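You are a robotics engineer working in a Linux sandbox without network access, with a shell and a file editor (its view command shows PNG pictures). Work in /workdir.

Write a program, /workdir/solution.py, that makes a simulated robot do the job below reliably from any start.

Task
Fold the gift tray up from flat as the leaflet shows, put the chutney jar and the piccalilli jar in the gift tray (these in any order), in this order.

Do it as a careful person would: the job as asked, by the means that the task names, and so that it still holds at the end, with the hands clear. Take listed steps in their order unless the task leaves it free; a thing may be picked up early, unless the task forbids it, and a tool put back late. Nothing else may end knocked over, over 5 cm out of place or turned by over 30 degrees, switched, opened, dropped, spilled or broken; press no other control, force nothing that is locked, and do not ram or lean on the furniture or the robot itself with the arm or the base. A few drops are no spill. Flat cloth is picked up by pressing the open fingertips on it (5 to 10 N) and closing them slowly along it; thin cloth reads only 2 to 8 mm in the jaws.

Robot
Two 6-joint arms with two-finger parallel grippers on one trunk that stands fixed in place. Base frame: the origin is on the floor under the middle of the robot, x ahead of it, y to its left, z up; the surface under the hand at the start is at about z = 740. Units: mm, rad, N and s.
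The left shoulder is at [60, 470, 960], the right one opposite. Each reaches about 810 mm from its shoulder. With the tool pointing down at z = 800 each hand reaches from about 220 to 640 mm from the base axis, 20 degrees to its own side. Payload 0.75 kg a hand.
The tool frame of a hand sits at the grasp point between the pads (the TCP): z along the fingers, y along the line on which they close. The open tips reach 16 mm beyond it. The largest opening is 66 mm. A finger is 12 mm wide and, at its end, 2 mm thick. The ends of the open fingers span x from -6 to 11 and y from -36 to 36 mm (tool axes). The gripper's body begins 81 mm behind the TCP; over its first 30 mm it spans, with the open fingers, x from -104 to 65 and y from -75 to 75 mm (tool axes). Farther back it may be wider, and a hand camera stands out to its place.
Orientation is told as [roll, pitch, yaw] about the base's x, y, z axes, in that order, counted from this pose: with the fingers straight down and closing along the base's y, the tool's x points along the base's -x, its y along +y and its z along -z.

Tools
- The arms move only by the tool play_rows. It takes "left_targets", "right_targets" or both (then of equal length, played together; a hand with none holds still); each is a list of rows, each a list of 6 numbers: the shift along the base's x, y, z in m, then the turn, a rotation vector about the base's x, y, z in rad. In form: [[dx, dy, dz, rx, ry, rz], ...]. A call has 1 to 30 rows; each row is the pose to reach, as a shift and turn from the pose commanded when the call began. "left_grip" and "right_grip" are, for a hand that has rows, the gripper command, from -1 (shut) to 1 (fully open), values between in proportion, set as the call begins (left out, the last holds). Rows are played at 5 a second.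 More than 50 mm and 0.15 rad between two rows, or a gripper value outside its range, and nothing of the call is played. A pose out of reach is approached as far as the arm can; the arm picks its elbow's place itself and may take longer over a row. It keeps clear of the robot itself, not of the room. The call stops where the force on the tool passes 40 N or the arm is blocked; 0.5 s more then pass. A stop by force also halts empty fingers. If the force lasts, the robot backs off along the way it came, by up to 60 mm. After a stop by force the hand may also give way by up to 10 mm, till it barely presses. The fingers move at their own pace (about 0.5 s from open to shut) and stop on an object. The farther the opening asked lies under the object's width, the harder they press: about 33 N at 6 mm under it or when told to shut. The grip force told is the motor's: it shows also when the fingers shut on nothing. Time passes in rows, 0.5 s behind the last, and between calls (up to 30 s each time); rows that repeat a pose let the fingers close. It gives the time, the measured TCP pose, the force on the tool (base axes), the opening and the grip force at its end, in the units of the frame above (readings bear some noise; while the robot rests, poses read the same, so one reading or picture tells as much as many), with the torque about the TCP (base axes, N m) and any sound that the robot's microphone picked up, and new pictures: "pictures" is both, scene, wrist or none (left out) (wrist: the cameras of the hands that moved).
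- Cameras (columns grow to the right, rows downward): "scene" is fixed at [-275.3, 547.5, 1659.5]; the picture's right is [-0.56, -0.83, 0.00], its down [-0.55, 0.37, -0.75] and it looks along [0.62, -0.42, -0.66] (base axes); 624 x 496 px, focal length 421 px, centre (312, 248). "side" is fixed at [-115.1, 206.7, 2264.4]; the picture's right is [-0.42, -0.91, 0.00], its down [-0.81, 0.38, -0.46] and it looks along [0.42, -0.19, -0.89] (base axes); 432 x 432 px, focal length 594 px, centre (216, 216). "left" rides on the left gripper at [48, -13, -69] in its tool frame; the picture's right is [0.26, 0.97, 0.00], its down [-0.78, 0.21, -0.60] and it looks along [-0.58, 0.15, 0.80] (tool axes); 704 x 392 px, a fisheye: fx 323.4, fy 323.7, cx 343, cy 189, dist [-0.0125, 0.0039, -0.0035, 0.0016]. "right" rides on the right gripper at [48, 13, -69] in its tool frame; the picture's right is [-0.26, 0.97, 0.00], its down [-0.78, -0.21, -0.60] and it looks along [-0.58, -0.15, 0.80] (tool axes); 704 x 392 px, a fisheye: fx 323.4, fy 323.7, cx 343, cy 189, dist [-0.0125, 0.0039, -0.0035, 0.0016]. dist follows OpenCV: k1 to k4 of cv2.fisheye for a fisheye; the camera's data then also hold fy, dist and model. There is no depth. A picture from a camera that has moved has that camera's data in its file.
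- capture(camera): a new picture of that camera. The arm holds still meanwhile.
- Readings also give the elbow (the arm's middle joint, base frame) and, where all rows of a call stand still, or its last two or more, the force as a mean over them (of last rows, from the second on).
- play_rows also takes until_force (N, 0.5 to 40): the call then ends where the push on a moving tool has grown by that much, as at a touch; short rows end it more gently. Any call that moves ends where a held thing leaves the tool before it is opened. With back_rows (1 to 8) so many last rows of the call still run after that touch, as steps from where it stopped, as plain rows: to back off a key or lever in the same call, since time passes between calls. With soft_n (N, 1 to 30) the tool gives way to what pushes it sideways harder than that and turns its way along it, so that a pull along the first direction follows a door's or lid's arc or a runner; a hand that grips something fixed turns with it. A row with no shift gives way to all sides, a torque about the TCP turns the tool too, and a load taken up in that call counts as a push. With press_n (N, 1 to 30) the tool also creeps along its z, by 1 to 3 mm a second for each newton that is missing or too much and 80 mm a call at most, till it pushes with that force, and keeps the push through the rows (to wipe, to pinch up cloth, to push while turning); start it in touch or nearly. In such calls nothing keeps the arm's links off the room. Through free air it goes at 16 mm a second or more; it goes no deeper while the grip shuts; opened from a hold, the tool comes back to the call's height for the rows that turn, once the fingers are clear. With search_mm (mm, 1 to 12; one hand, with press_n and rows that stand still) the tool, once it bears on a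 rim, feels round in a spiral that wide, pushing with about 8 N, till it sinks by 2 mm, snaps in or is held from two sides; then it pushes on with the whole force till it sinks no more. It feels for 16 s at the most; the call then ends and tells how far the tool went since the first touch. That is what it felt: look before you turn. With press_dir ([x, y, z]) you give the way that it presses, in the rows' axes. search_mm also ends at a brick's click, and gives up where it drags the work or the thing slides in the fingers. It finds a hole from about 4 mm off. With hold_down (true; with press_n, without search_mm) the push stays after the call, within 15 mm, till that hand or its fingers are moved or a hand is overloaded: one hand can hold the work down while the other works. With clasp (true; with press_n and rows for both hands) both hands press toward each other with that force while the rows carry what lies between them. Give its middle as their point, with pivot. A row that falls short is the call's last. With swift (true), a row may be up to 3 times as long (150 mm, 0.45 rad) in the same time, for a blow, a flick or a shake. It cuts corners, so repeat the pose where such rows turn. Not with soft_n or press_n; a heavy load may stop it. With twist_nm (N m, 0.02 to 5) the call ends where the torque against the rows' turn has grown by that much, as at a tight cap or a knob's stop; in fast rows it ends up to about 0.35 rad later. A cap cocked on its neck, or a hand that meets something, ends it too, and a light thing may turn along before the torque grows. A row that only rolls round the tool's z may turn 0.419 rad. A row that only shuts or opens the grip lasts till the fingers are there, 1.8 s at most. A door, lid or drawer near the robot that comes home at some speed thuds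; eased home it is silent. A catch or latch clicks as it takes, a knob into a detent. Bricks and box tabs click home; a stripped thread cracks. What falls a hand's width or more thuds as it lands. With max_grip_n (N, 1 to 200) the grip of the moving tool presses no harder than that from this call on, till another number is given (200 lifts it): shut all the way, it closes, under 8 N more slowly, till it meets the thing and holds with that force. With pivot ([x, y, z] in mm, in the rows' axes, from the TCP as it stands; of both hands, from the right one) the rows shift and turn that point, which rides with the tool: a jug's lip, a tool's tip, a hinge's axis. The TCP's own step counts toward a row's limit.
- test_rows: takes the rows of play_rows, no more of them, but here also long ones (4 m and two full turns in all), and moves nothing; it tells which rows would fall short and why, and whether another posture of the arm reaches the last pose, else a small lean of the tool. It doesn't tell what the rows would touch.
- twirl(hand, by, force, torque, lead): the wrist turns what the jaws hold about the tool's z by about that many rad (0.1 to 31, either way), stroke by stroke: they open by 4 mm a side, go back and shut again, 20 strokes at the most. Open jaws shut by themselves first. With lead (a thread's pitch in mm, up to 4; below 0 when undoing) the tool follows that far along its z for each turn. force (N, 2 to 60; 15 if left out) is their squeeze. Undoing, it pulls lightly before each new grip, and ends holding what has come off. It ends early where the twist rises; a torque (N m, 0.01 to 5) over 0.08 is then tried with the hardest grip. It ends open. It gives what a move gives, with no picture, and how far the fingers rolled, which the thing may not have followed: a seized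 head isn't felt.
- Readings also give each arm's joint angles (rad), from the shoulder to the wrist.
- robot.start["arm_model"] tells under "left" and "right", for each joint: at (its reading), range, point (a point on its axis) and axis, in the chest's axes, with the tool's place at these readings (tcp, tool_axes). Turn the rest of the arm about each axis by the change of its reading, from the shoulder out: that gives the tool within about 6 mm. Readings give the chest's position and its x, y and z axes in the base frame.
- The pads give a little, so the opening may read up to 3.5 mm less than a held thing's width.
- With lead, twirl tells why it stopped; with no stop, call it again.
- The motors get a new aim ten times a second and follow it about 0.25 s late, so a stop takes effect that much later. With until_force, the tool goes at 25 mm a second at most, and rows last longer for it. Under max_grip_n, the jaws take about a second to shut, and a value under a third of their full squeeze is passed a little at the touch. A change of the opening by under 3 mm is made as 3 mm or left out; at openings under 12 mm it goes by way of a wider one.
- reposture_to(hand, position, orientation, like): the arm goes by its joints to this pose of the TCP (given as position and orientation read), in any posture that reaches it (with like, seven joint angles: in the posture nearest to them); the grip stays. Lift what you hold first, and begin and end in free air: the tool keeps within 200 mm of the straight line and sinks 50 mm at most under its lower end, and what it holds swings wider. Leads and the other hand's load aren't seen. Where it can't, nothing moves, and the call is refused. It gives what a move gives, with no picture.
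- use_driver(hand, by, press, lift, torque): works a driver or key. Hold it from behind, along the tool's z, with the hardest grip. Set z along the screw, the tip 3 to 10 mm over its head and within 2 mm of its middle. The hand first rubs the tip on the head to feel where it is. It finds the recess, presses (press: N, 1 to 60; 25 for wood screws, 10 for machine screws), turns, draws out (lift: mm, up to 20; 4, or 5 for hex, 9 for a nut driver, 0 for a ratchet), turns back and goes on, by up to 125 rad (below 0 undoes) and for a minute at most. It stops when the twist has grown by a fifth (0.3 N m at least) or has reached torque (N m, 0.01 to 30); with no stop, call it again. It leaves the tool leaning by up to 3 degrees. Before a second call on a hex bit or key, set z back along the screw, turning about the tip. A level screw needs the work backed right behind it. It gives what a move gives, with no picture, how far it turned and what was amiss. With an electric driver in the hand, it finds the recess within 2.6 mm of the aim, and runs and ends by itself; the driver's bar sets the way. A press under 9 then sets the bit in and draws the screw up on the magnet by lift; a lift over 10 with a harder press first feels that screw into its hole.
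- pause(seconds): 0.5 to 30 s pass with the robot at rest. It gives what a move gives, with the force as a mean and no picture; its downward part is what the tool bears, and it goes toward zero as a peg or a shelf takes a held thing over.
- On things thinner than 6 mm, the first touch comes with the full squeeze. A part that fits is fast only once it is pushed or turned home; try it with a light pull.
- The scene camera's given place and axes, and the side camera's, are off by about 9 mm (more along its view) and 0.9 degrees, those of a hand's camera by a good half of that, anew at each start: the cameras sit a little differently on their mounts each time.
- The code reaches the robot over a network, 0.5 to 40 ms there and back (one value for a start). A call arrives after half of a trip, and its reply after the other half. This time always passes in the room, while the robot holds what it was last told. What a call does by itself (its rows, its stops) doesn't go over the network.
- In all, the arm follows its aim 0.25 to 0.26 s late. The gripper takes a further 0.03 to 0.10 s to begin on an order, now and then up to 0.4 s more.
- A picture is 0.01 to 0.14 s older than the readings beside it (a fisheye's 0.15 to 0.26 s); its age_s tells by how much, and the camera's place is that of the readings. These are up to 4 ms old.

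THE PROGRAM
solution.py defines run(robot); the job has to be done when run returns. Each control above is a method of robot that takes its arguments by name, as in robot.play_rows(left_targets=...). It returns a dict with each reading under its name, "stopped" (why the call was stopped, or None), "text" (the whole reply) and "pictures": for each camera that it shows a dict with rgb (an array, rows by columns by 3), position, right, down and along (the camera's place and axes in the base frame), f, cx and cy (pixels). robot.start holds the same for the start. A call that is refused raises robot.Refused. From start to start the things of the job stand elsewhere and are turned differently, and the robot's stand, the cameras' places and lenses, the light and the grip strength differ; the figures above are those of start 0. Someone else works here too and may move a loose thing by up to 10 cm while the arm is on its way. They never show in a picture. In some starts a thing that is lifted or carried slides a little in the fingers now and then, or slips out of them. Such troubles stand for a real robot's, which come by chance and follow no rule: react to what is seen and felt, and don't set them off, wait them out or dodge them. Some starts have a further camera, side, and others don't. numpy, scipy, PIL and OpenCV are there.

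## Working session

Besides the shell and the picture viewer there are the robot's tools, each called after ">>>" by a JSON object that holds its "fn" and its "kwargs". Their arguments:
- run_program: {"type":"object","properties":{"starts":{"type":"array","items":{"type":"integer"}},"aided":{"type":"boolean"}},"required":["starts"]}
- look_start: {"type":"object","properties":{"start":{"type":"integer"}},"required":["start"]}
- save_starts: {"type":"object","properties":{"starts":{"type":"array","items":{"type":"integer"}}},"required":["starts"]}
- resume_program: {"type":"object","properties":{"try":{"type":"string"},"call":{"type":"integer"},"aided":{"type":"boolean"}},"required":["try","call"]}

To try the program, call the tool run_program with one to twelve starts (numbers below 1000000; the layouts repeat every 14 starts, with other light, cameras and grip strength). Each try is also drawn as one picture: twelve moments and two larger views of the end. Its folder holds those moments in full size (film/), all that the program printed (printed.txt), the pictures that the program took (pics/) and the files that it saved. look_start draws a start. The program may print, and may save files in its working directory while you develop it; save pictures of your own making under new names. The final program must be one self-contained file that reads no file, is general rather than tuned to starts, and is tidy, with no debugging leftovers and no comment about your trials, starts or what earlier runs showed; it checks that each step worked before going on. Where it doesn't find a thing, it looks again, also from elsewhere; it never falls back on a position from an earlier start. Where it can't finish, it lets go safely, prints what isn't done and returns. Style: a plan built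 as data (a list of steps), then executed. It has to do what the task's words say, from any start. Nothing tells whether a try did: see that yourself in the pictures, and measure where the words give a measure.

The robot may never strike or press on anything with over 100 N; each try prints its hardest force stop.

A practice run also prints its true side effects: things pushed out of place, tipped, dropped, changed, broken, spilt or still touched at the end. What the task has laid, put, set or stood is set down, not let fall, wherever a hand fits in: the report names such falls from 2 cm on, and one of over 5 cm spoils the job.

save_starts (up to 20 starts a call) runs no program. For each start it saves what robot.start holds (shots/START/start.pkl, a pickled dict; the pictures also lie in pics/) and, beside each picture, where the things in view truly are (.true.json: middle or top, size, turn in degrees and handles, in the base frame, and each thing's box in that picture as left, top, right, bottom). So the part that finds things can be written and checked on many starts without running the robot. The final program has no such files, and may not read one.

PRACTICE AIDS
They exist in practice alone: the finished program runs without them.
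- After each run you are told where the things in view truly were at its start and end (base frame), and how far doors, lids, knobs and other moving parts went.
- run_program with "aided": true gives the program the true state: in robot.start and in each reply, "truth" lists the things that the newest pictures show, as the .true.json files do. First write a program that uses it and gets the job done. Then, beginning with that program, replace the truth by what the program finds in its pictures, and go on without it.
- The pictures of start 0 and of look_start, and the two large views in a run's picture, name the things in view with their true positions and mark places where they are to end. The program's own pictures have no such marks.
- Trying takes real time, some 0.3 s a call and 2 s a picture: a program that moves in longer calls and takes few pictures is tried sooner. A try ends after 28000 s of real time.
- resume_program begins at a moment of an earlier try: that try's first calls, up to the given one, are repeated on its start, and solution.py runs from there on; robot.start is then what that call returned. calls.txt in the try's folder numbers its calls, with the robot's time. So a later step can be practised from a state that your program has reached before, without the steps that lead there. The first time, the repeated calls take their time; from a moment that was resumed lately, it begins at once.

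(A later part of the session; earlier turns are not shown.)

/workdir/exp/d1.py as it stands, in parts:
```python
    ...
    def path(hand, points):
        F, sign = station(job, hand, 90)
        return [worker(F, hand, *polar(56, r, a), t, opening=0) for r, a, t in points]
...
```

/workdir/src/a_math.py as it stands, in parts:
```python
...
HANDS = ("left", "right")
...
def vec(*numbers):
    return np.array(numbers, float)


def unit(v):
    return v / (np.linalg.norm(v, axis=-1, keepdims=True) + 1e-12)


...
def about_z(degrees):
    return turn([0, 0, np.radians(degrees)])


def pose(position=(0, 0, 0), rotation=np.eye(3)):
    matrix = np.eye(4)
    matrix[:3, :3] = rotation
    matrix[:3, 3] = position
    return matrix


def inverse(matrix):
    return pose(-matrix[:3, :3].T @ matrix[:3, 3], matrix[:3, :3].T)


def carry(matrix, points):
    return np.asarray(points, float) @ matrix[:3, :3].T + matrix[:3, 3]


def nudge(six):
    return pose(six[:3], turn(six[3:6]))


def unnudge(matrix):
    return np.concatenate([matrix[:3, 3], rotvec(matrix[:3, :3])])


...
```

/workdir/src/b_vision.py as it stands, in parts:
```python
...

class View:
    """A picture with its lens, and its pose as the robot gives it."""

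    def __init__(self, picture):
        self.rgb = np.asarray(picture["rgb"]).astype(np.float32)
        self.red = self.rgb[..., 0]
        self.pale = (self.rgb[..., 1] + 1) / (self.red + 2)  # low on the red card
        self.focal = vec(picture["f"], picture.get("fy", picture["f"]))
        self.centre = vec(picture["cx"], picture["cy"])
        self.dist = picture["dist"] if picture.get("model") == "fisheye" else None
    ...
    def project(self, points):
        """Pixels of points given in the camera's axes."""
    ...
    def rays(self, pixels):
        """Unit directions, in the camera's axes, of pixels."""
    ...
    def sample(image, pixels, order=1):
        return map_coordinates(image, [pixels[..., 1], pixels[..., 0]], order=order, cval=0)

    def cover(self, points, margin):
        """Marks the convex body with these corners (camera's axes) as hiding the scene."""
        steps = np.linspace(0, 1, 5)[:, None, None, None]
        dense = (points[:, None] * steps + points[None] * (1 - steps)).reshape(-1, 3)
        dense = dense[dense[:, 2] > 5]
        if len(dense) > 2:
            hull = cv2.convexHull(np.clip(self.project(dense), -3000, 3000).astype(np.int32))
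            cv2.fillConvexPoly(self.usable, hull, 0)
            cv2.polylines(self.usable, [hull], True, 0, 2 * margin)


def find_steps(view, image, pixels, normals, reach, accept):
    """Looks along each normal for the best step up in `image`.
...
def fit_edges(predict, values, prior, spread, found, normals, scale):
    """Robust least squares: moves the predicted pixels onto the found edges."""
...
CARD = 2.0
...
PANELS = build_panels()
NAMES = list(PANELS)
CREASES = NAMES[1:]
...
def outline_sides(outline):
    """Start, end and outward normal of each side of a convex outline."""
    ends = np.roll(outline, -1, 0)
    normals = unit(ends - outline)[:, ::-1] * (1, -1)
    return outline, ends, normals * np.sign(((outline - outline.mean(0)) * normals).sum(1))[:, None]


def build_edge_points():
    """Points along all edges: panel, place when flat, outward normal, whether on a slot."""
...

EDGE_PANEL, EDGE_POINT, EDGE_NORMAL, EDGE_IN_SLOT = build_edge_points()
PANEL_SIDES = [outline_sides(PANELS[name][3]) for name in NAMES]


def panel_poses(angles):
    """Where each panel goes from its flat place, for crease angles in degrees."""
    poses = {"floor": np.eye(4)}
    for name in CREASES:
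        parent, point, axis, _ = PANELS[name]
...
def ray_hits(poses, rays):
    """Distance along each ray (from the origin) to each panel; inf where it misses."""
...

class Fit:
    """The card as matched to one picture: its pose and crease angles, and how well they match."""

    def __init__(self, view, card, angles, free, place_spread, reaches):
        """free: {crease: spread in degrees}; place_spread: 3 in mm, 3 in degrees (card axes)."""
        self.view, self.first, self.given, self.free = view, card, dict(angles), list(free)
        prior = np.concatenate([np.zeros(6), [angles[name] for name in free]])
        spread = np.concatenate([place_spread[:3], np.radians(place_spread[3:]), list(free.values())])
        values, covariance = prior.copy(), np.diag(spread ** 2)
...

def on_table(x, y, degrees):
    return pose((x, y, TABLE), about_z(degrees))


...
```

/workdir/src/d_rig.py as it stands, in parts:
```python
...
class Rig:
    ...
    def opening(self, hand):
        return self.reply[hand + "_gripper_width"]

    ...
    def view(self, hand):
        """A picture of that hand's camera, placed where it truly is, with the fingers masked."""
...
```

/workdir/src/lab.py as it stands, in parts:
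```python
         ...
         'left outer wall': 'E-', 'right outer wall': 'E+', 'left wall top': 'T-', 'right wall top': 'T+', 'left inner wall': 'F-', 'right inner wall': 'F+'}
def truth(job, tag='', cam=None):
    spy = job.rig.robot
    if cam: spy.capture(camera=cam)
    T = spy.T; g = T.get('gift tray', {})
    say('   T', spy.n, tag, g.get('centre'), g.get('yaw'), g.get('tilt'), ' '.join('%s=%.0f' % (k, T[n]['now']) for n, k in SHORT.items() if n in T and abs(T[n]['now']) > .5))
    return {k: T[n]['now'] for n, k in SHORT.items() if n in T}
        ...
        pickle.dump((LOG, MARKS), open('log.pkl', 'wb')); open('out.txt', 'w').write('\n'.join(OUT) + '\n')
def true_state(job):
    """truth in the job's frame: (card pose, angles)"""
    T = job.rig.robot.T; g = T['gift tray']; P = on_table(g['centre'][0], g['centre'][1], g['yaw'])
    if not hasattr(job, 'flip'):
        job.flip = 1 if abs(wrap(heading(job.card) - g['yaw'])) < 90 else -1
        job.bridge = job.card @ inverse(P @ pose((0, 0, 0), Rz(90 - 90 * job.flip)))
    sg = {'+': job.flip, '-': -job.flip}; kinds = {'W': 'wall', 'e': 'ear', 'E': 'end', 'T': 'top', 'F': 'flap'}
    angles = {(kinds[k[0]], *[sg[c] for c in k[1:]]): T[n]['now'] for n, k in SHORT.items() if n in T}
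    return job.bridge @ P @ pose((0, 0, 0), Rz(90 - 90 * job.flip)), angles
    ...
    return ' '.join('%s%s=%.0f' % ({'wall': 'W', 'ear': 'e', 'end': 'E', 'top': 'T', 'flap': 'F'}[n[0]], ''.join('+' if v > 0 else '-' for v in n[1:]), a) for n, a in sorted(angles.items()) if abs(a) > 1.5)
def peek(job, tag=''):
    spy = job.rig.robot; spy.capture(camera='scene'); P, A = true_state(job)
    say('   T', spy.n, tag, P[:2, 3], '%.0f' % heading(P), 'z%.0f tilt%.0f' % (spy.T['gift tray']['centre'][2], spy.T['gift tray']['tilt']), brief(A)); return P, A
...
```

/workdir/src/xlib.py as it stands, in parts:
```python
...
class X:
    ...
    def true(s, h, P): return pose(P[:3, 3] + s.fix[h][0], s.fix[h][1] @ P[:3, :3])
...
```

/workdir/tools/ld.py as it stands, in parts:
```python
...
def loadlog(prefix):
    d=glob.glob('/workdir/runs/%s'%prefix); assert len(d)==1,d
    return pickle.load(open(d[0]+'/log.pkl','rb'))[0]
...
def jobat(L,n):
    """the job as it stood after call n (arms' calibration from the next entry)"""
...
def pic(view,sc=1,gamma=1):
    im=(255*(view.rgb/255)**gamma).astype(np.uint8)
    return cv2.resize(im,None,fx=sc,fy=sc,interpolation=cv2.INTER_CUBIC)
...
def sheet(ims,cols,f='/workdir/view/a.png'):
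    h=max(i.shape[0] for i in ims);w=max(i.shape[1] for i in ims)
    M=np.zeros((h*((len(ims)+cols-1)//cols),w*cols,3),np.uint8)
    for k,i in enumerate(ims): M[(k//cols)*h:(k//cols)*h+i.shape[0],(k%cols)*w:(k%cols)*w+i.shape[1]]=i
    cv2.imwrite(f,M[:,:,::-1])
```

View /workdir/start0/pics/000_scene.png

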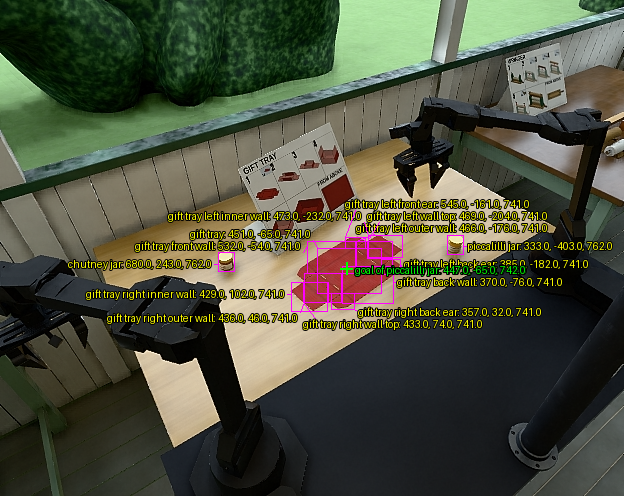

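```bash
cd /workdir && cat > /tmp/v.py <<'E'
exec(open('/workdir/tools/ld.py').read())
import os
for run in sorted(os.listdir('/workdir/runs')):
    if run<'016' or not os.path.exists('/workdir/runs/%s/log.pkl'%run): continue
    L=loadlog(run)
    print(run,' '.join('%d%s'%(e['n'],''.join(c[0] for c in e['r']['pictures'] if c in HANDS)) for e in L if any(c in HANDS for c in e['r']['pictures'])))
L=loadlog('030_start9')
ims=[]
for n,h in ((131,'right'),(152,'left'),(177,'left'),(192,'right'),(196,'right'),(222,'right'),(222,'left'),(259,'left')):
    j=jobat(L,n); ims.append(pic(j.rig.view(h)))
sheet(ims,2)
E
python3 /tmp/v.py; cat shots/0/pics/000_scene.true.json | head -c 1500
```

```text
016_start11 1rl 2rl 3rl 4rl 6rl 8rl 12r 14rl 17rl 20rl 24l 26rl 29rl 37rl
016_start6 1rl 2rl 3rl 4rl 6rl 8rl 12r 14rl 16rl 20r 22rl 24rl 28r 30rl 33rl 36rl 40l 42rl 44rl 48l 50rl 53rl 61rl 63l
017_start11 1rl 2rl 3rl 4rl 6rl 8rl 12r 14rl 18rl 22l 24rl 29l 31r 42r 44l 53rl 55r 64rl 68l 70r 84r 86l 98rl
017_start20 1rl 2rl 3rl 4rl 6rl 8rl 12r 14rl 16rl 20r 22rl 24rl 28r 30rl 34rl 38l 40rl 42rl 46l 48rl 50rl 54l 56rl
017_start25 1rl 2rl 3rl 4rl 6rl 8rl 12r 14rl 16rl 20r 22rl 26rl 30l 32rl 37l 39r 50r 52l 61rl 63r 72rl 76l 78r 92r 94l 106rl
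017_start6 1rl 2rl 3rl 4rl 6rl 8rl 12r 14rl 16rl 20r 22rl 24rl 28r 30rl 34rl 38l 40rl 42rl 46l 48rl 50rl 54l 56rl
018_start11 1rl 2rl 3rl 4rl 6rl 8rl 18r 20rl 31r 33rl 44r 48rl 56l 58rl 66l 68rl 76l
018_start20 1rl 2rl 3rl 4rl 6rl 8rl 16r 18rl 26r 28rl 36r 40rl 51l 53rl 64l 66rl 77l
018_start6 1rl 2rl 3rl 4rl 6rl 8rl 16r 18rl 26r 28rl 36r 40rl 51l
019_start10 1rl 2rl 3rl 4rl 6rl 11r 20rl 26r 31rl 36r
019_start7 1rl 2rl 3rl 4rl 6rl 11l 20rl 26l 33rl 38l
020_start11 1rl 2rl 3rl 4rl
020_start2 1rl 2rl 3rl 4rl
021_start11 1rl 2rl 3rl 4rl 12rl 13rl 21rl 31l 33r 44r 46l 55rl 64rl 66rl 74rl 84l 86r 100r 102l 114rl 118l 120r 122r 124r 129r 132l 146rl
021_start2 1rl 2rl 3rl 4rl 24rl 25rl 33rl 41rl 49rl 57rl 67l 69r 80r 82l 91rl 100rl 102rl 110rl 120l 122r 136r 138l 150rl 154l 156r 158r 160r 165r 168l 182rl
022_start2 1rl 2rl 3rl 4rl 24rl 25rl 33rl 41rl 49rl 57rl
022_start9 1rl 2rl 3rl 4rl 24rl 25rl 33rl 41rl 49rl 57rl
023_start2 1rl 2rl 3rl 4rl 24rl 25rl 38rl 52rl 68l 70r 81r 83l 92rl 101rl 103rl
023_start9 1rl 2rl 3rl 4rl 24rl 25rl 39rl 52rl 68l 70r 81r 83l 92rl 101rl 103rl 117rl 133l 135r 149r 151l
024_start9 133l 135r 214r 216l 258rl 262l 264r 266r 268r 273r 276l
025_start9 131rl 150rl 169rl 173l 175r 177r 179r 184r 187l 201rl 205r 207l 209l 211l 216l 219r 233rl
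026_start9 173l 175r 181r 183r 209rl 213r 215l 221l 223l 249rl
027_start9 173l 175r 179r 213rl 217r 219l 223l 257rl
028_start9 173l 175r 188l 190r 194r 228rl 232r 234l 238l 272rl
029_start9 173l 175r 179r 206rl 210r 212l 216l 242rl
030_start9 131rl 152rl 175r 177l 190l 192r 196r 222rl 226r 228l 232l 259rl
031_start9 
032_start9 294rl
{"time_s": 0.0, "things": [{"name": "gift tray", "centre": [451.0, -65.0, 741.0], "size": [171.0, 112.0, 2.0], "yaw": 98.0, "tilt": 0, "foot_top_z": [740.0, 742.0], "box": [317, 248, 381, 293]}, {"name": "chutney jar", "centre": [680.0, 243.0, 762.0], "size": [43.0, 43.0, 45.0], "yaw": 179.0, "tilt": 0, "foot_top_z": [740.0, 785.0], "box": [218, 252, 234, 271]}, {"name": "gift tray inside", "top": [447.0, -65.0, 742.0], "size": [132.0, 86.0], "yaw": 98.0}, {"name": "piccalilli jar", "centre": [333.0, -403.0, 762.0], "size": [43.0, 43.0, 45.0], "yaw": -117.0, "tilt": 0, "foot_top_z": [740.0, 785.0], "box": [447, 235, 463, 254]}, {"name": "gift tray left back ear", "centre": [385.0, -182.0, 741.0], "handles": [[392.0, -201.0, 741.0]], "moves": "turns", "axis": [-0.99, -0.13, 0.0], "pivot": [380.0, -158.0, 741.0], "now": 0.0, "shut_open": [90.0, 0.0], "box": [381, 259, 400, 274]}, {"name": "gift tray back wall", "centre": [370.0, -76.0, 741.0], "moves": "turns", "axis": [-0.13, 0.99, 0.0], "pivot": [396.0, -72.0, 741.0], "now": -0.0, "shut_open": [90.0, 0.0], "box": [342, 266, 393, 303]}, {"name": "gift tray left outer wall", "centre": [466.0, -176.0, 741.0], "moves": "turns", "axis": [-0.99, -0.13, 0.0], "pivot": [462.0, -150.0, 741.0], "now": 0.0, "shut_open": [90.0, 0.0], "box": [356, 241, 392, 266]}, {"name": "gift tray left wall top", "centre": [469.0, -204.0, 741.0], "moves": "turns", "axis": [-0.99, -0.13, 0.0], "pivot": [469.0, -201.0,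 741.0], "now": -0.0, "shut_open": [
```

View /workdir/view/a.png

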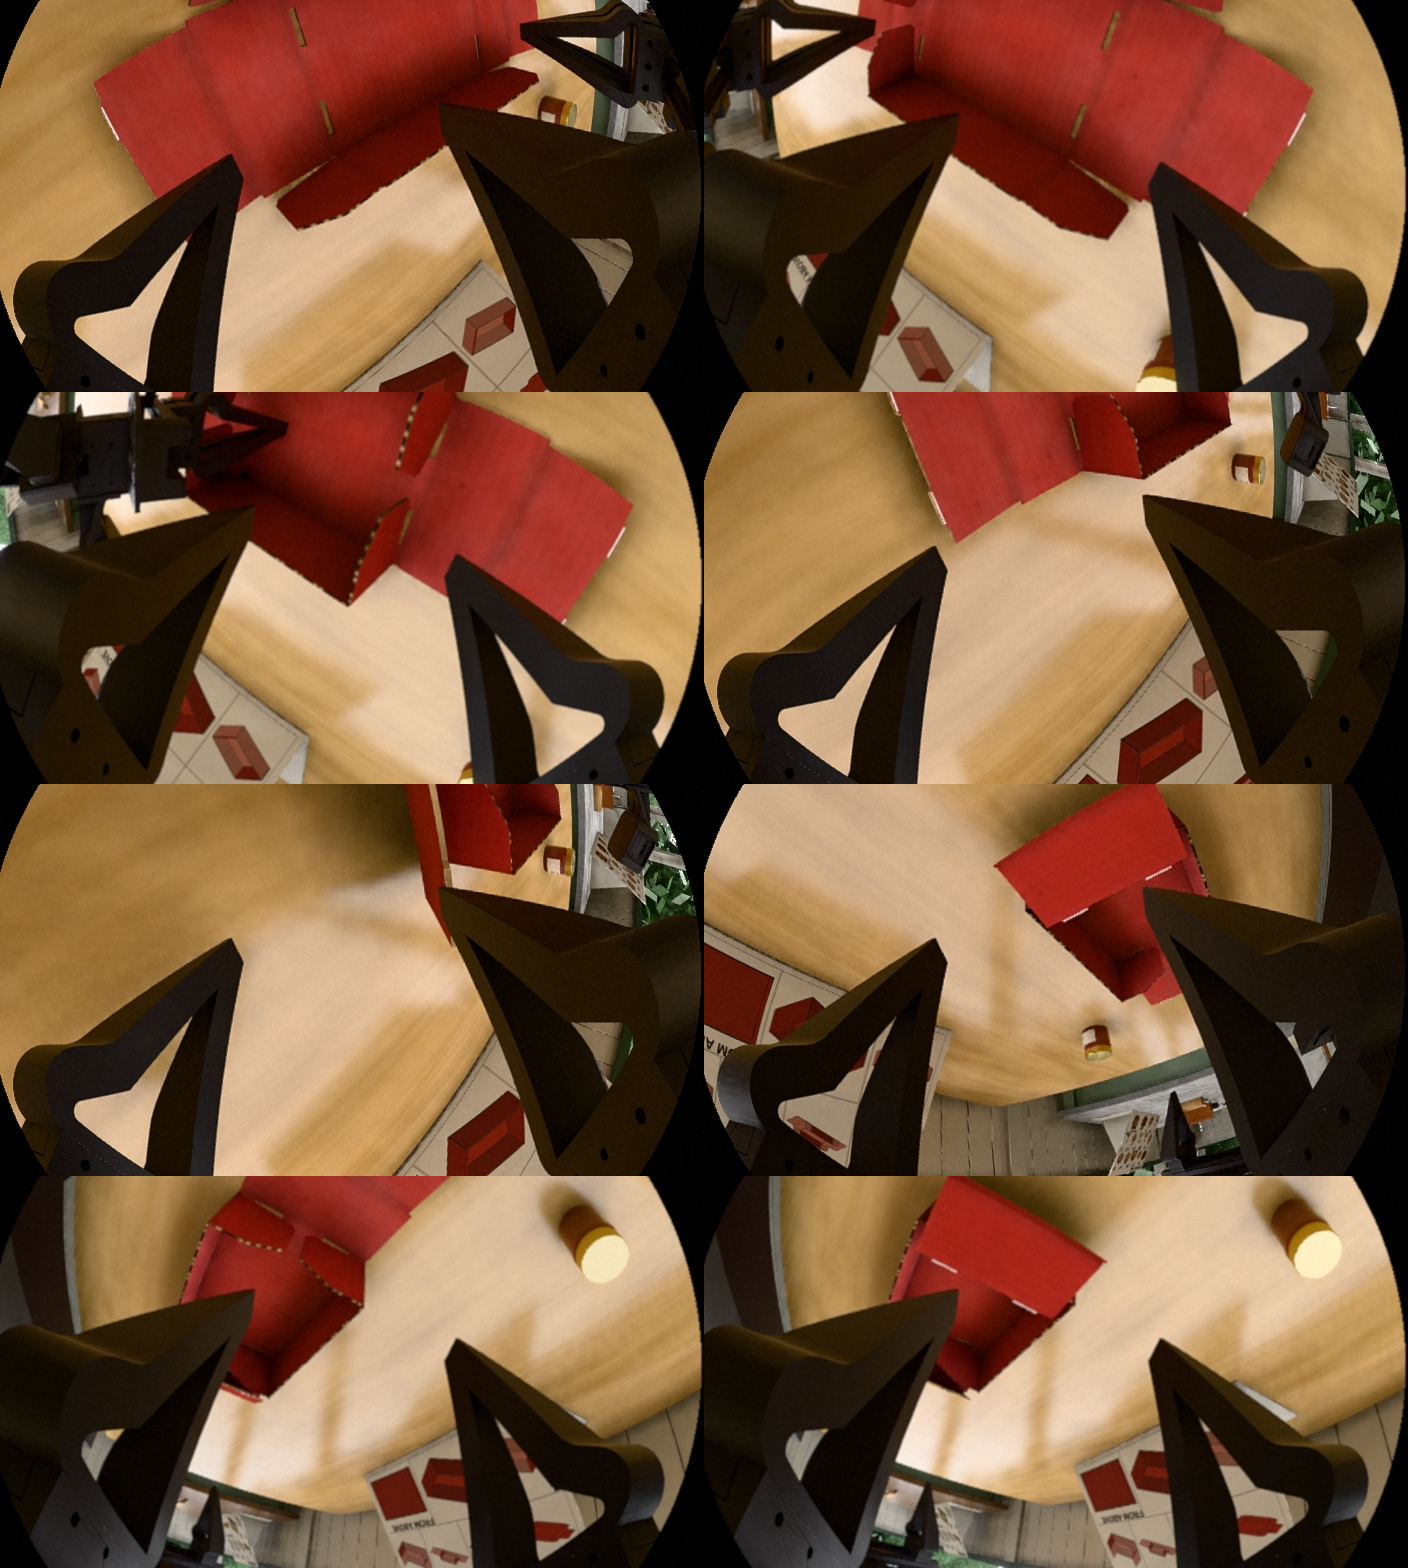

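```bash
cd /workdir && python3 - <<'E'
import json,glob,cv2,numpy as np
for s in range(14):
    names={}
    for f in glob.glob('shots/%d/pics/*.true.json'%s):
        for t in json.load(open(f))['things']:
            if not t['name'].startswith('gift tray '): names[t['name']]=(t.get('centre'),t.get('size'),t.get('yaw'))
    print(s,[ (k,v) for k,v in names.items() if 'jar' not in k and k!='gift tray'], len(glob.glob('shots/%d/pics/*.png'%s)))
ims=[cv2.imread('shots/%d/pics/000_scene.png'%s)[100:460,20:580] for s in (1,3,4,6,8,9,11,12,13)]
cv2.imwrite('view/a.png',np.vstack([np.hstack(ims[i:i+3]) for i in (0,3,6)]))
E
```

```text
0 [] 4
1 [] 4
2 [] 4
3 [] 4
4 [] 4
5 [] 4
6 [] 4
7 [] 4
8 [] 4
9 [] 4
10 [] 4
11 [] 4
12 [] 4
13 [] 4
```

View /workdir/view/a.png

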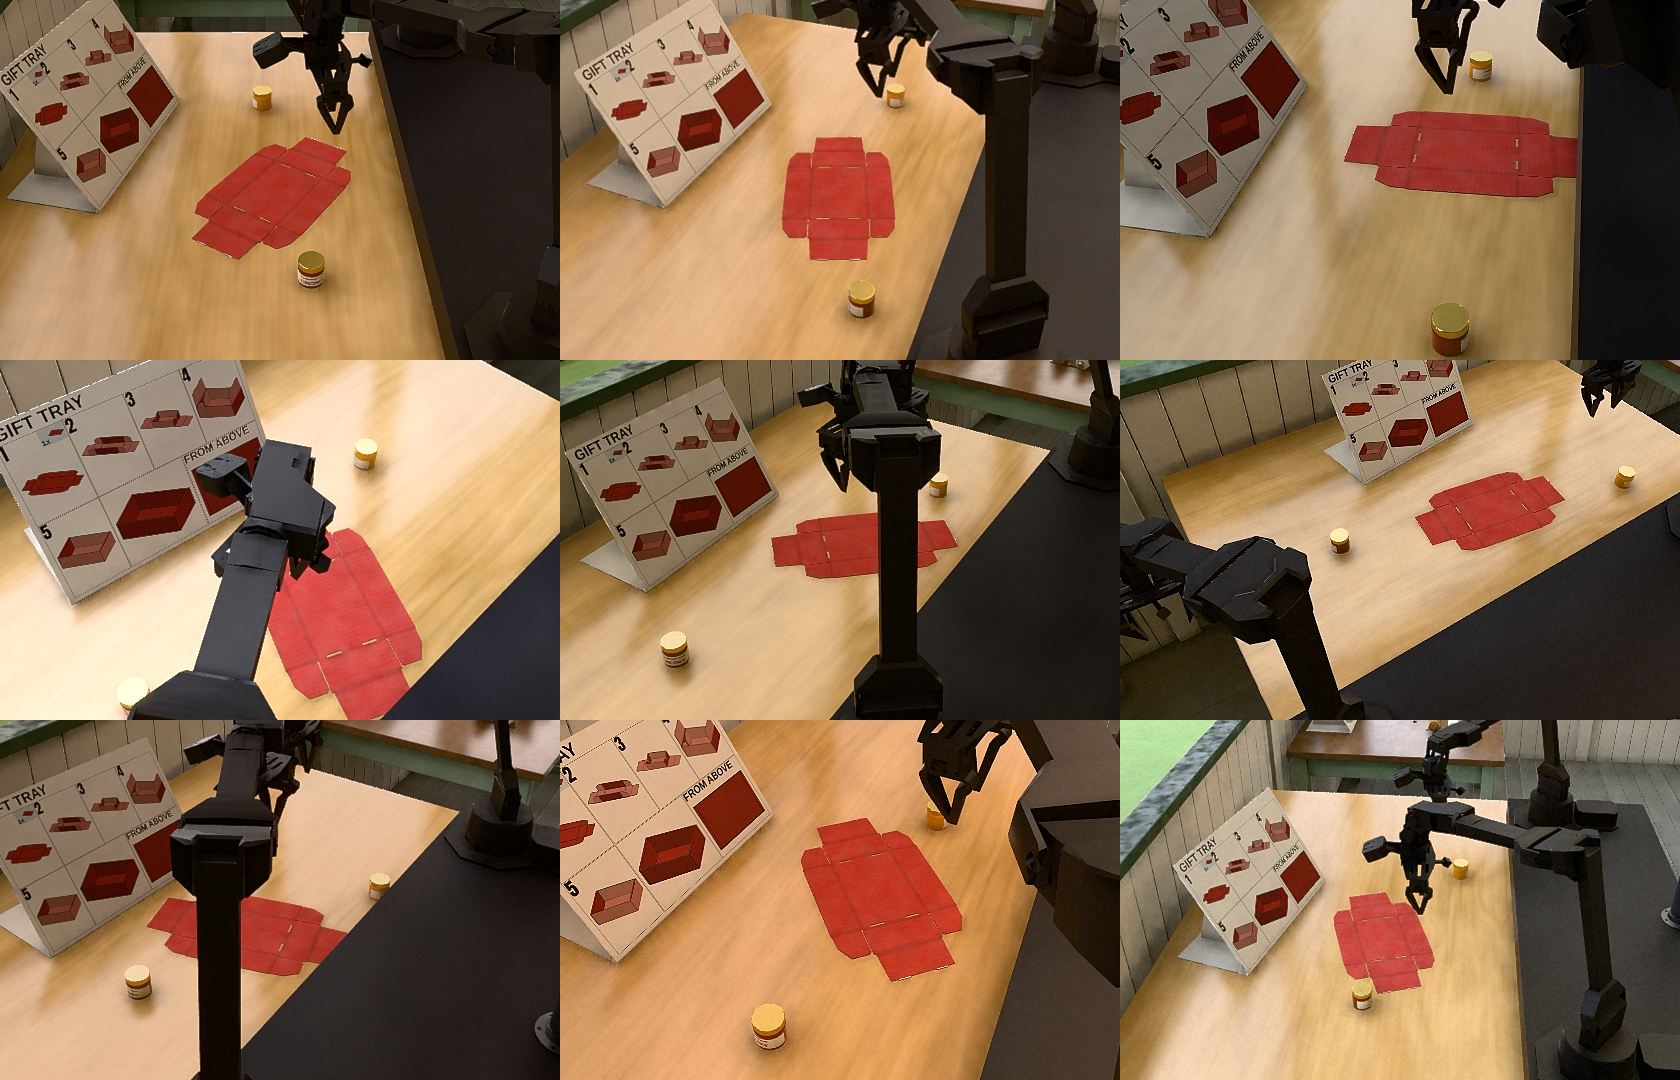

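```bash
cd /workdir && cp src/b_vision.py /tmp/b_vision_old.py && python3 - <<'E'
s=open('src/b_vision.py').read()
i=s.index('class Fit:'); j=s.index('def on_table(')
new='''def panels_seen(view, card, angles):
    """The poses of all panels in the camera's axes."""
    return inverse(view.pose) @ card @ np.array(list(panel_poses(angles).values()))


def on_panels(poses, panels, points):
    return np.einsum("nij,nj->ni", poses[panels, :3, :3], points) + poses[panels, :3, 3]


def moved(card, x, y, degrees):
    return card @ pose((x, y, 0), about_z(degrees))


def overlap(views, card, angles):
    """How much red the card's silhouette would cover in the pictures, less how much ground."""
    poses, total = card @ np.array(list(panel_poses(angles).values())), 0.0
    points = on_panels(poses, RIM_PANEL, RIM_POINT)
    for view in views:
        pixels = (view.project(carry(inverse(view.pose), points)) + 0.5) / COARSE - 0.5
        shape = np.zeros(view.votes.shape, np.uint8)
        for rim in np.split(np.rint(pixels * 8).astype(np.int32), RIM_ENDS):
            cv2.fillPoly(shape, [rim], 1, shift=3)
        total += float(view.votes[shape > 0].sum())
    return total


def match_roughly(views, card, angles, free, shift):
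    """Slides and bends the card, a value at a time, till it covers the red best.

    free is {crease: spread in degrees}; shift is the spread of its place in mm.
    """
    prior = vec(0, 0, 0, *[angles[name] for name in free])
    spread = vec(shift, shift, shift / 2, *free.values())

    def state(values):
        return moved(card, *values[:3]), {**angles, **dict(zip(free, values[3:]))}

    def worth(values):
        return overlap(views, *state(values)) - 6 * (((values - prior) / spread) ** 2).sum()

    values = prior
    for scale in (0.8, 0.5, 0.3, 0.15):
        for step in np.diag(spread * scale):
            values = max((values + count * step for count in range(-3, 4)), key=worth)
    return (*state(values), worth(values))


class Fit:
    """The card as matched to its outline in pictures: its pose and crease angles, and how well they match."""

    def __init__(self, views, card, angles, free, shift, play=(1, 1, 0.8, 0.3, 0.3, 0.3), reaches=(12, 7, 4, 2.5)):
        """play is how far each picture may be off by itself: 3 in mm, 3 in degrees (the card's axes)."""
        self.views, self.first, self.given, self.free = views, card, dict(angles), list(free)
        prior = np.concatenate([np.zeros(3), [angles[name] for name in free], np.zeros(6 * len(views))])
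        spread = np.concatenate([(shift, shift, shift / 2), list(free.values()),
                                 np.tile([*play[:3], *np.radians(play[3:])], len(views))])
        values, covariance = prior.copy(), np.diag(spread ** 2)
        for reach in reaches:
            sought, kept, edges = [], [], []
            for view, poses in zip(views, self._poses(values)):
                panels, points, pixels, normals = self._outline(view, poses, reach)
                found, good = find_steps(view, view.pale, pixels, normals, reach, view.card_to_ground)
                sought.append(panels)
                kept.append((panels[good], points[good]))
                edges.append(np.hstack([found, normals])[good])
            edges = np.concatenate(edges)
            values, miss, covariance = fit_edges(
                lambda v: np.concatenate([view.project(on_panels(poses, *these))
                                          for view, poses, these in zip(views, self._poses(v), kept)]),
                values, prior, spread, edges[:, :2], edges[:, 2:], max(0.4, reach / 5))
        self.card, self.angles, self.cards = self._state(values)
        self.count = int((np.abs(miss) < 1.2).sum())
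        self.share = self.count / max(sum(map(len, sought)), 1)
        self.covariance = covariance[-6:, -6:]
        self.place_doubt = float(np.sqrt(covariance[0, 0] + covariance[1, 1]))
        self.doubt = dict(zip(self.free, np.sqrt(np.diag(covariance)[3:])))

    def _state(self, values):
        card = moved(self.first, *values[:3])
        plays = values[3 + len(self.free):].reshape(-1, 6)
        return card, {**self.given, **dict(zip(self.free, values[3:]))}, [card @ nudge(play) for play in plays]

    def _poses(self, values):
        _, angles, cards = self._state(values)
        panels = np.array(list(panel_poses(angles).values()))
        return [inverse(view.pose) @ card @ panels for view, card in zip(self.views, cards)]

    @staticmethod
    def _outline(view, poses, reach):
        """The edge points that should show against the ground, with their pixels and normals."""
        panels = EDGE_PANEL
        middle = on_panels(poses, panels, EDGE_POINT)
        facing = -np.sign((poses[panels, :3, 2] * middle).sum(1))
        points = EDGE_POINT + facing[:, None] * vec(0, 0, 0.45 * CARD)
        placed = on_panels(poses, panels, points)
        pixels = view.project(placed)
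        along = view.project(on_panels(poses, panels, points + np.cross(EDGE_NORMAL, (0, 0, 1)))) - pixels
        outward = view.project(on_panels(poses, panels, points + EDGE_NORMAL)) - pixels
        normals = unit(along)[:, ::-1] * (1, -1)
        width = (outward * normals).sum(1)
        normals *= np.sign(width)[:, None]
        beyond = ray_hits(poses, view.rays(view.project(middle) + 2.5 * normals))
        beyond[EDGE_IN_SLOT, 0] = np.inf
        within = ray_hits(poses, view.rays(view.project(middle) - 2.0 * normals))
        keep = np.isinf(beyond).all(1) & np.isfinite(within).any(1) & (placed[:, 2] > 10)
        keep &= ~EDGE_IN_SLOT | ((np.abs(width) > 0.9) & (reach <= 6))
        for shift in (-4, 4):
            probe = pixels + shift * normals
            keep &= view.sample(view.usable, probe, 0) > 0
            keep &= view.sample(view.red, probe) > (75 if shift > 0 else 30)
        return panels[keep], points[keep], pixels[keep], normals[keep]


'''
s=s[:i]+new+s[j:]
s=s.replace('''EDGE_PANEL, EDGE_POINT, EDGE_NORMAL, EDGE_IN_SLOT = build_edge_points()
PANEL_SIDES = [outline_sides(PANELS[name][3]) for name in NAMES]
''','''EDGE_PANEL, EDGE_POINT, EDGE_NORMAL, EDGE_IN_SLOT = build_edge_points()
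PANEL_SIDES = [outline_sides(PANELS[name][3]) for name in NAMES]
RIMS = [np.concatenate([np.linspace(start, end, int(np.linalg.norm(end - start) / 20) + 1, endpoint=False)
                        for start, end in zip(starts, ends)]) for starts, ends, _ in PANEL_SIDES]
RIM_PANEL = np.repeat(np.arange(len(RIMS)), [len(rim) for rim in RIMS])
RIM_POINT = np.column_stack([np.concatenate(RIMS), np.ones(len(RIM_PANEL))])
RIM_ENDS = np.cumsum([len(rim) for rim in RIMS])[:-1]
''')
s=s.replace('''class View:
''','''COARSE = 3  # pixels to a cell of the coarse picture


class View:
''')
s=s.replace('''    def cover(self, points, margin):''','''    @cached_property
    def votes(self):
        """A coarse picture: 1 on the card's red, -1 on the ground, 0 where that cannot be told."""
        votes = ((self.pale < 0.46) & (self.red > 35)) * 1.0 - ((self.pale > 0.55) & (self.red > 75))
        return cv2.resize((votes * self.usable).astype(np.float32), None, fx=1 / COARSE, fy=1 / COARSE,
                          interpolation=cv2.INTER_AREA)

    def card_to_ground(self, inner, outer):
        return ((self.sample(self.pale, inner) < 0.46) & (self.sample(self.pale, outer) > 0.55)
                & (self.sample(self.red, inner) > 30) & (self.sample(self.red, outer) > 75)
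                & (self.sample(self.usable, outer, 0) > 0))

    def cover(self, points, margin):''')
open('src/b_vision.py','w').write(s)
a=open('src/a_math.py').read()
if 'cached_property' not in a: a='from functools import cached_property\n\n'+a
open('src/a_math.py','w').write(a)
E
cat > tools/vtest.py <<'E'
exec(open('/workdir/tools/ld.py').read())
import os
lab=open('/workdir/src/lab.py').read()
exec(lab[lab.index('SHORT ='):lab.index('def truth(')]); exec(lab[lab.index('def true_state'):lab.index('def peek')])
def cases(runs):
    for run in runs:
        L=loadlog(run)
        for i,e in enumerate(L):
            hs=[c for c in e['r']['pictures'] if c in HANDS]
            if not hs or e['n']<5: continue
            j=jobat(L,e['n']); hs=[h for h in hs if j.rig.opening(h)>45]
            if not hs or not hasattr(j,'flip'): continue
            T={}
            k=i
            while k>0 and L[k]['name']=='capture': k-=1
            m=i+1
            while m<len(L) and L[m]['name']=='capture': m+=1
            for x in L[k:m]: T.update({t['name'].replace('gift tray ',''):t for t in x['r'].get('truth') or []})
            if 'gift tray' not in T: continue
            j.rig.robot.T=T; P,A=true_state(j)
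            if len(A)<12: continue
            yield run,e['n'],j,hs,P,A
E
cat > /tmp/t1.py <<'E'
exec(open('/workdir/tools/vtest.py').read())
rng=np.random.default_rng(0); ims=[]
for run,n,j,hs,P,A in cases(['023_start9','023_start2','030_start9','021_start11']):
    V=[j.rig.view(h) for h in hs]
    free={k:10. for k in CREASES if abs(A[k])>3 and k[0] not in('top',) and not(k[0]=='ear' and abs(A[k])<30)}
    A0={k:A[k]+(rng.normal()*8 if k in free else 0) for k in A}; P0=moved(P,*rng.normal(size=3)*(8,8,4))
    t=time.time(); c,a,w=match_roughly(V,P0,A0,free,10); t1=time.time()
    f=Fit(V,c,a,free,4); t2=time.time()
    d=unnudge(inverse(P)@f.card); dc=unnudge(inverse(P)@c)
    print(run[:3],n,''.join(h[0] for h in hs),'rough',dc[[0,1,5]]*(1,1,57),'fit',d[[0,1,5]]*(1,1,57),f.count,'%.2f %.1f'%(f.share,f.place_doubt),' '.join('%s%s %.0f%+.0f(%.0f)'%(k[0][:2],''.join('+' if v>0 else '-' for v in k[1:]),A[k],f.angles[k]-A[k],f.doubt[k]) for k in free),'%.1f+%.1fs'%(t1-t,t2-t1))
E
python3 /tmp/t1.py
```

```text
Traceback (most recent call last):
  File "/tmp/t1.py", line 3, in <module>
    for run,n,j,hs,P,A in cases(['023_start9','023_start2','030_start9','021_start11']):
                          ~~~~~^^^^^^^^^^^^^^^^^^^^^^^^^^^^^^^^^^^^^^^^^^^^^^^^^^^^^^^^
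  File "<string>", line 20, in cases
  File "<string>", line 9, in true_state
NameError: name 'Rz' is not defined
```

```bash
cd /workdir && sed -i 's/^import os$/import os\nRx,Ry,Rz=about_x,about_y,about_z/' tools/vtest.py && python3 /tmp/t1.py 2>&1 | cut -c1-230
```

```text
023 24 rl rough [-0.6  0.4 -0.4] fit [-0.1  0.2 -0.4] 263 1.00 1.0  0.0+0.1s
023 25 rl rough [ 2.2  0.3 -0.3] fit [ 1.1 -0.1 -0.4] 215 0.99 1.0  0.1+0.1s
023 39 rl rough [-2.9  0.3 -1.1] fit [-0.2  1.8 -0.4] 202 0.94 1.0 wa- 16-1(1) 0.1+0.1s
023 52 rl rough [0.3 1.6 0. ] fit [0.8 1.9 0.3] 200 0.96 1.0 wa+ 7+0(1) wa- 16-1(1) 0.0+0.1s
023 70 r rough [2.  3.6 0.2] fit [ 0.5  0.8 -0.1] 85 0.96 1.5 wa+ 15-0(1) wa- 16-1(1) 0.0+0.1s
023 83 l rough [-0.1  0.1 -1.1] fit [ 1.1  0.3 -0.2] 68 0.93 1.5 wa+ 15-0(1) wa- 87-2(2) 0.0+0.1s
023 101 rl rough [ 0.6 -0.5 -0.6] fit [ 0.1 -0.1 -0.4] 233 0.93 1.0 wa+ 87-1(0) wa- 87-1(0) 0.1+0.1s
023 103 rl rough [0.2 2.8 0.9] fit [-0.2  0.6 -0.1] 163 0.91 1.0 wa+ 87-2(1) wa- 87-1(0) 0.1+0.1s
023 117 rl rough [ 2.5  9.3 -3.5] fit [ 2.7  3.2 -1.3] 97 0.43 1.3 wa+ 87+15(1) wa- 87-5(1) fl- 15-1(2) 0.1+0.1s
023 135 r rough [-0.2 17.   7.1] fit [-1.5  4.2  1.9] 51 0.67 1.7 wa+ 87+10(10) wa- 86-2(1) fl+ 14+2(10) fl- 15+10(2) 0.1+0.1s
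023 151 l rough [ 0.5 11.7 -4.4] fit [ 1.3  1.3 -0.2] 79 0.85 1.4 wa+ 85+1(1) wa- 80-2(1) fl+ 14-1(2) fl- 15+3(10) 0.1+0.1s
023 24 rl rough [1.8 0.4 0.3] fit [-0.1  0.1 -0.4] 239 1.00 1.0  0.0+0.1s
023 25 rl rough [ 3.2 -0.7 -0.2] fit [ 1.1 -0.4 -0.5] 192 0.98 1.1  0.0+0.1s
023 38 rl rough [ 2.7  0.5 -0.5] fit [ 0.7 -0.4 -0.7] 196 0.99 1.1  0.0+0.1s
023 52 rl rough [ 0.4  1.9 -0.5] fit [-0.8  0.9 -0.2] 179 0.97 1.0 wa+ 11-1(1) 0.1+0.1s
023 70 r rough [-1.  -2.7 -0.7] fit [-0.8  0.7 -0.4] 81 0.94 1.5 wa+ 11-1(1) wa- 18+0(1) 0.0+0.1s
023 83 l rough [-1.6  3.3 -0.3] fit [ 0.1 -0.1 -0.5] 68 1.00 1.5 wa+ 85+0(2) wa- 18-0(1) 0.1+0.1s
023 101 rl rough [ 4.9 10.8 -0. ] fit [ 0.3  0.3 -0.6] 199 0.98 1.0 wa+ 85-1(0) wa- 87-1(1) 0.0+0.1s
023 103 rl rough [ 0.9 -5.3  0.4] fit [ 0.1 -0.7 -0.7] 149 0.96 1.1 wa+ 85-1(0) wa- 87-1(1) 0.1+0.1s
030 131 r rough [-0.6  2.2  1. ] fit [-0.5 -0.7  0.2] 108 1.00 1.4 wa+ 87+12(10) wa- 86-1(0) fl+ 14-0(1) fl- 15-14(3) 0.1+0.1s
030 152 l rough [ 0.4  5.8 -2. ] fit [ 0.6  0.8 -0.3] 101 0.97 1.4 wa+ 78+3(4) wa- 78-1(0) fl+ 14-1(6) ea-+ 88-11(10) ea-- 95-0(2) fl- 15+1(1) 0.1+0.1s
030 177 l rough [ 1.2 -4.8  1.3] fit [ 0.8 -0.7 -0.1] 75 0.86 1.4 wa+ 78-13(9) wa- 78-1(1) ea++ 93+3(10) ea+- 92-18(10) fl+ 14+3(7) ea-+ 87+5(10) ea-- 94-1(5) fl- 15-0(2) 0.1+0.1s
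030 192 r rough [-3.3  1.5  0.2] fit [-1.3 -0.4 -0.2] 79 0.94 1.6 wa+ 88+11(10) wa- 88-0(1) ea++ 93+6(10) ea+- 92+4(7) fl+ 14-1(2) ea-+ 87+7(10) ea-- 94+9(9) fl- 15+2(1) 0.1+0.1s
030 196 r rough [-7.6  9.9  0.6] fit [-5.8  5.5 -0.2] 48 0.80 3.0 wa+ 88+2(10) wa- 87-7(2) ea++ 93+2(10) ea+- 92-5(9) fl+ 14-0(10) ea-+ 87-8(10) ea-- 94-4(10) en- 26+2(1) fl- 17+0(3) 0.1+0.1s
030 222 rl rough [-1.7  5.  -0.4] fit [ 1.   1.4 -0.3] 208 0.86 1.1 wa+ 87-1(0) wa- 87-1(0) ea++ 93+7(9) ea+- 92-0(5) fl+ 14-0(2) ea-+ 88+5(10) ea-- 89+4(9) en- 50-1(1) fl- 57-1(2) 0.1+0.1s
030 228 l rough [-3.3  0.8 -1.2] fit [-1.5 -1.7 -0.3] 70 0.92 1.7 wa+ 87+1(10) wa- 87-2(1) ea++ 93-12(10) ea+- 92+3(10) fl+ 14-1(1) ea-+ 88-4(10) ea-- 89-7(10) en- 42+4(3) fl- 62-1(10) 0.1+0.1s
030 232 l rough [5.8 2.9 2.4] fit [ 0.9 -0.1  0.2] 49 0.67 2.8 wa+ 87-2(10) wa- 87-5(2) ea++ 93-12(10) ea+- 92+2(10) en+ 28+0(1) fl+ 16-11(10) ea-+ 88-0(10) ea-- 89+14(10) en- 42+27(5) fl- 62+7(9) 0.1+0.1s
030 259 rl rough [ 4.  -2.3  0.1] fit [ 0.3 -0.1 -0.5] 165 0.77 1.1 wa+ 87-1(0) wa- 87-1(0) ea++ 89-1(10) ea+- 89-1(10) en+ 51-1(1) fl+ 58+0(2) ea-+ 87-14(10) ea-- 89+6(9) en- 41-1(1) fl- 58-0(2) 0.1+0.1s
021 12 rl rough [ 0.   1.6 -0.8] fit [-0.3  0.1  0.2] 242 1.00 1.0  0.0+0.1s
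021 13 rl rough [-1.   0.7  1.3] fit [-0.5  0.   0.1] 194 1.00 1.0  0.0+0.1s
021 21 rl rough [-0.5 -1.7 -1.3] fit [-0.1 -1.4 -0.7] 186 0.99 1.0 wa- 16-0(1) 0.0+0.1s
021 33 r rough [ 5.8  8.4 -0.9] fit [-0.1  0.3  0.1] 80 0.98 1.5 wa+ 13-0(1) wa- 16-2(1) 0.0+0.0s
021 46 l rough [-3.1  9.3 -3.7] fit [-0.6  2.1 -0.7] 74 0.97 1.5 wa+ 13-0(1) wa- 90-0(1) 0.0+0.1s
021 64 rl rough [ 2.1 10.4 -0.6] fit [-0.7  1.3 -0.2] 201 0.94 1.0 wa+ 90-1(0) wa- 89-0(0) 0.1+0.1s
021 66 rl rough [-1.4  1.7  0.3] fit [-0.4  1.1 -0.1] 160 0.92 1.1 wa+ 90-2(1) wa- 89-1(0) 0.1+0.1s
021 74 rl rough [-0.5  3.6 -1.3] fit [-0.2  0.9 -0.4] 146 0.86 1.1 wa+ 89-2(1) wa- 89-1(0) fl- 19+1(1) 0.1+0.1s
021 86 r rough [-3.2  2.9  1.2] fit [-0.9  0.8  0.2] 86 0.88 1.4 wa+ 89+8(10) wa- 89-0(0) fl+ 19-1(10) fl- 19+0(2) 0.1+0.1s
021 102 l rough [-1.2 14.  -4.4] fit [-0.7  4.3 -0.5] 53 0.85 1.6 wa+ 82+10(10) wa- 79-5(1) fl+ 19-17(5) ea-- 80+13(10) fl- 19-4(10) 0.1+0.1s
021 114 rl rough [-2.  -0.6 -0.5] fit [ 0.5 -0.1  0. ] 150 0.90 1.1 wa+ 81-1(1) wa- 78-1(0) ea++ 80-4(10) ea+- 80+10(10) fl+ 19+2(10) ea-- 80-2(6) fl- 19+0(1) 0.1+0.1s
021 120 r rough [ 2.4 -4.1 -1.8] fit [ 0.6 -0.3 -0.2] 62 0.86 1.5 wa+ 81+2(10) wa- 78+1(1) ea++ 80-7(10) ea+- 80+6(7) fl+ 19+7(10) ea-- 80+1(10) fl- 19+1(1) 0.1+0.1s
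021 122 r rough [  5.3 -10.5  -4.9] fit [ 4.1 -6.8 -2.6] 24 0.40 2.6 wa+ 81-5(2) wa- 78+7(2) ea++ 80-3(10) ea+- 80+2(9) fl+ 19+3(10) ea-- 80-4(10) fl- 58-16(10) 0.1+0.1s
021 124 r rough [10.3 -0.3 -1.1] fit [8.6 1.2 0.2] 36 0.61 2.7 wa+ 81+22(10) wa- 78-1(2) ea++ 80-11(10) ea+- 80-7(10) fl+ 19-1(2) ea-- 80+8(10) fl- 43-8(2) 0.1+0.1s
021 132 l rough [-0.2 -0.4 -1.1] fit [ 0.9  1.  -0.2] 86 0.78 1.5 wa+ 81-0(1) wa- 78-1(0) ea++ 79-3(10) ea+- 80+3(9) fl+ 19+1(10) ea-- 80+0(9) fl- 68-13(3) 0.1+0.1s
021 146 rl rough [ 0.3 -1.3 -2. ] fit [-0.4  1.1 -0.3] 145 0.80 1.1 wa+ 81-1(1) wa- 78-1(0) ea++ 79+7(10) ea+- 80+8(9) fl+ 19+4(10) ea-- 78-6(6) fl- 68+2(0) 0.1+0.1s
```

```bash
cd /workdir && cat > tools/jarset.py <<'E'
exec(open('/workdir/tools/ld.py').read())
import os
def jarcases(runs,maxn=400):
    for run in runs:
        L=loadlog(run); J={}
        for e in L:
            for t in e['r'].get('truth') or []:
                if t['name'].endswith(' jar'): J[t['name']]=t['centre']
            hs=[c for c in e['r']['pictures'] if c in HANDS]
            if not hs or e['n']>maxn: continue
            j=jobat(L,e['n'])
            for h in hs:
                if j.rig.opening(h)>45: yield run,e['n'],h,j,dict(J)
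E
cat > /tmp/t2.py <<'E'
exec(open('/workdir/tools/jarset.py').read())
runs=[r for r in sorted(os.listdir('/workdir/runs')) if os.path.exists('/workdir/runs/%s/log.pkl'%r) and '012'<r<'024']
seen={}; 
for run,n,h,j,J in jarcases(runs,70):
    v=j.rig.view(h)
    for k,c in J.items():
        q=carry(inverse(v.pose),c); p=v.project(q)
        if q[2]>50 and 40<p[0]<660 and 40<p[1]<350 and v.usable[int(p[1]),int(p[0])]:
            key=(run.split('_')[1],k); d=np.linalg.norm(q)
            if d<seen.get(key,(1e9,))[0]: seen[key]=(d,cv2.getRectSubPix(pic(v),(100,100),tuple(map(float,p))))
ims=[]
for k,(d,im) in sorted(seen.items()):
    im=cv2.resize(im,None,fx=2,fy=2); cv2.putText(im,'%s %d'%(k[0][5:],d),(2,14),0,.5,(0,0,255),1); ims.append(im)
sheet(ims,6); print(len(ims))
E
python3 /tmp/t2.py
```

```text
17
```

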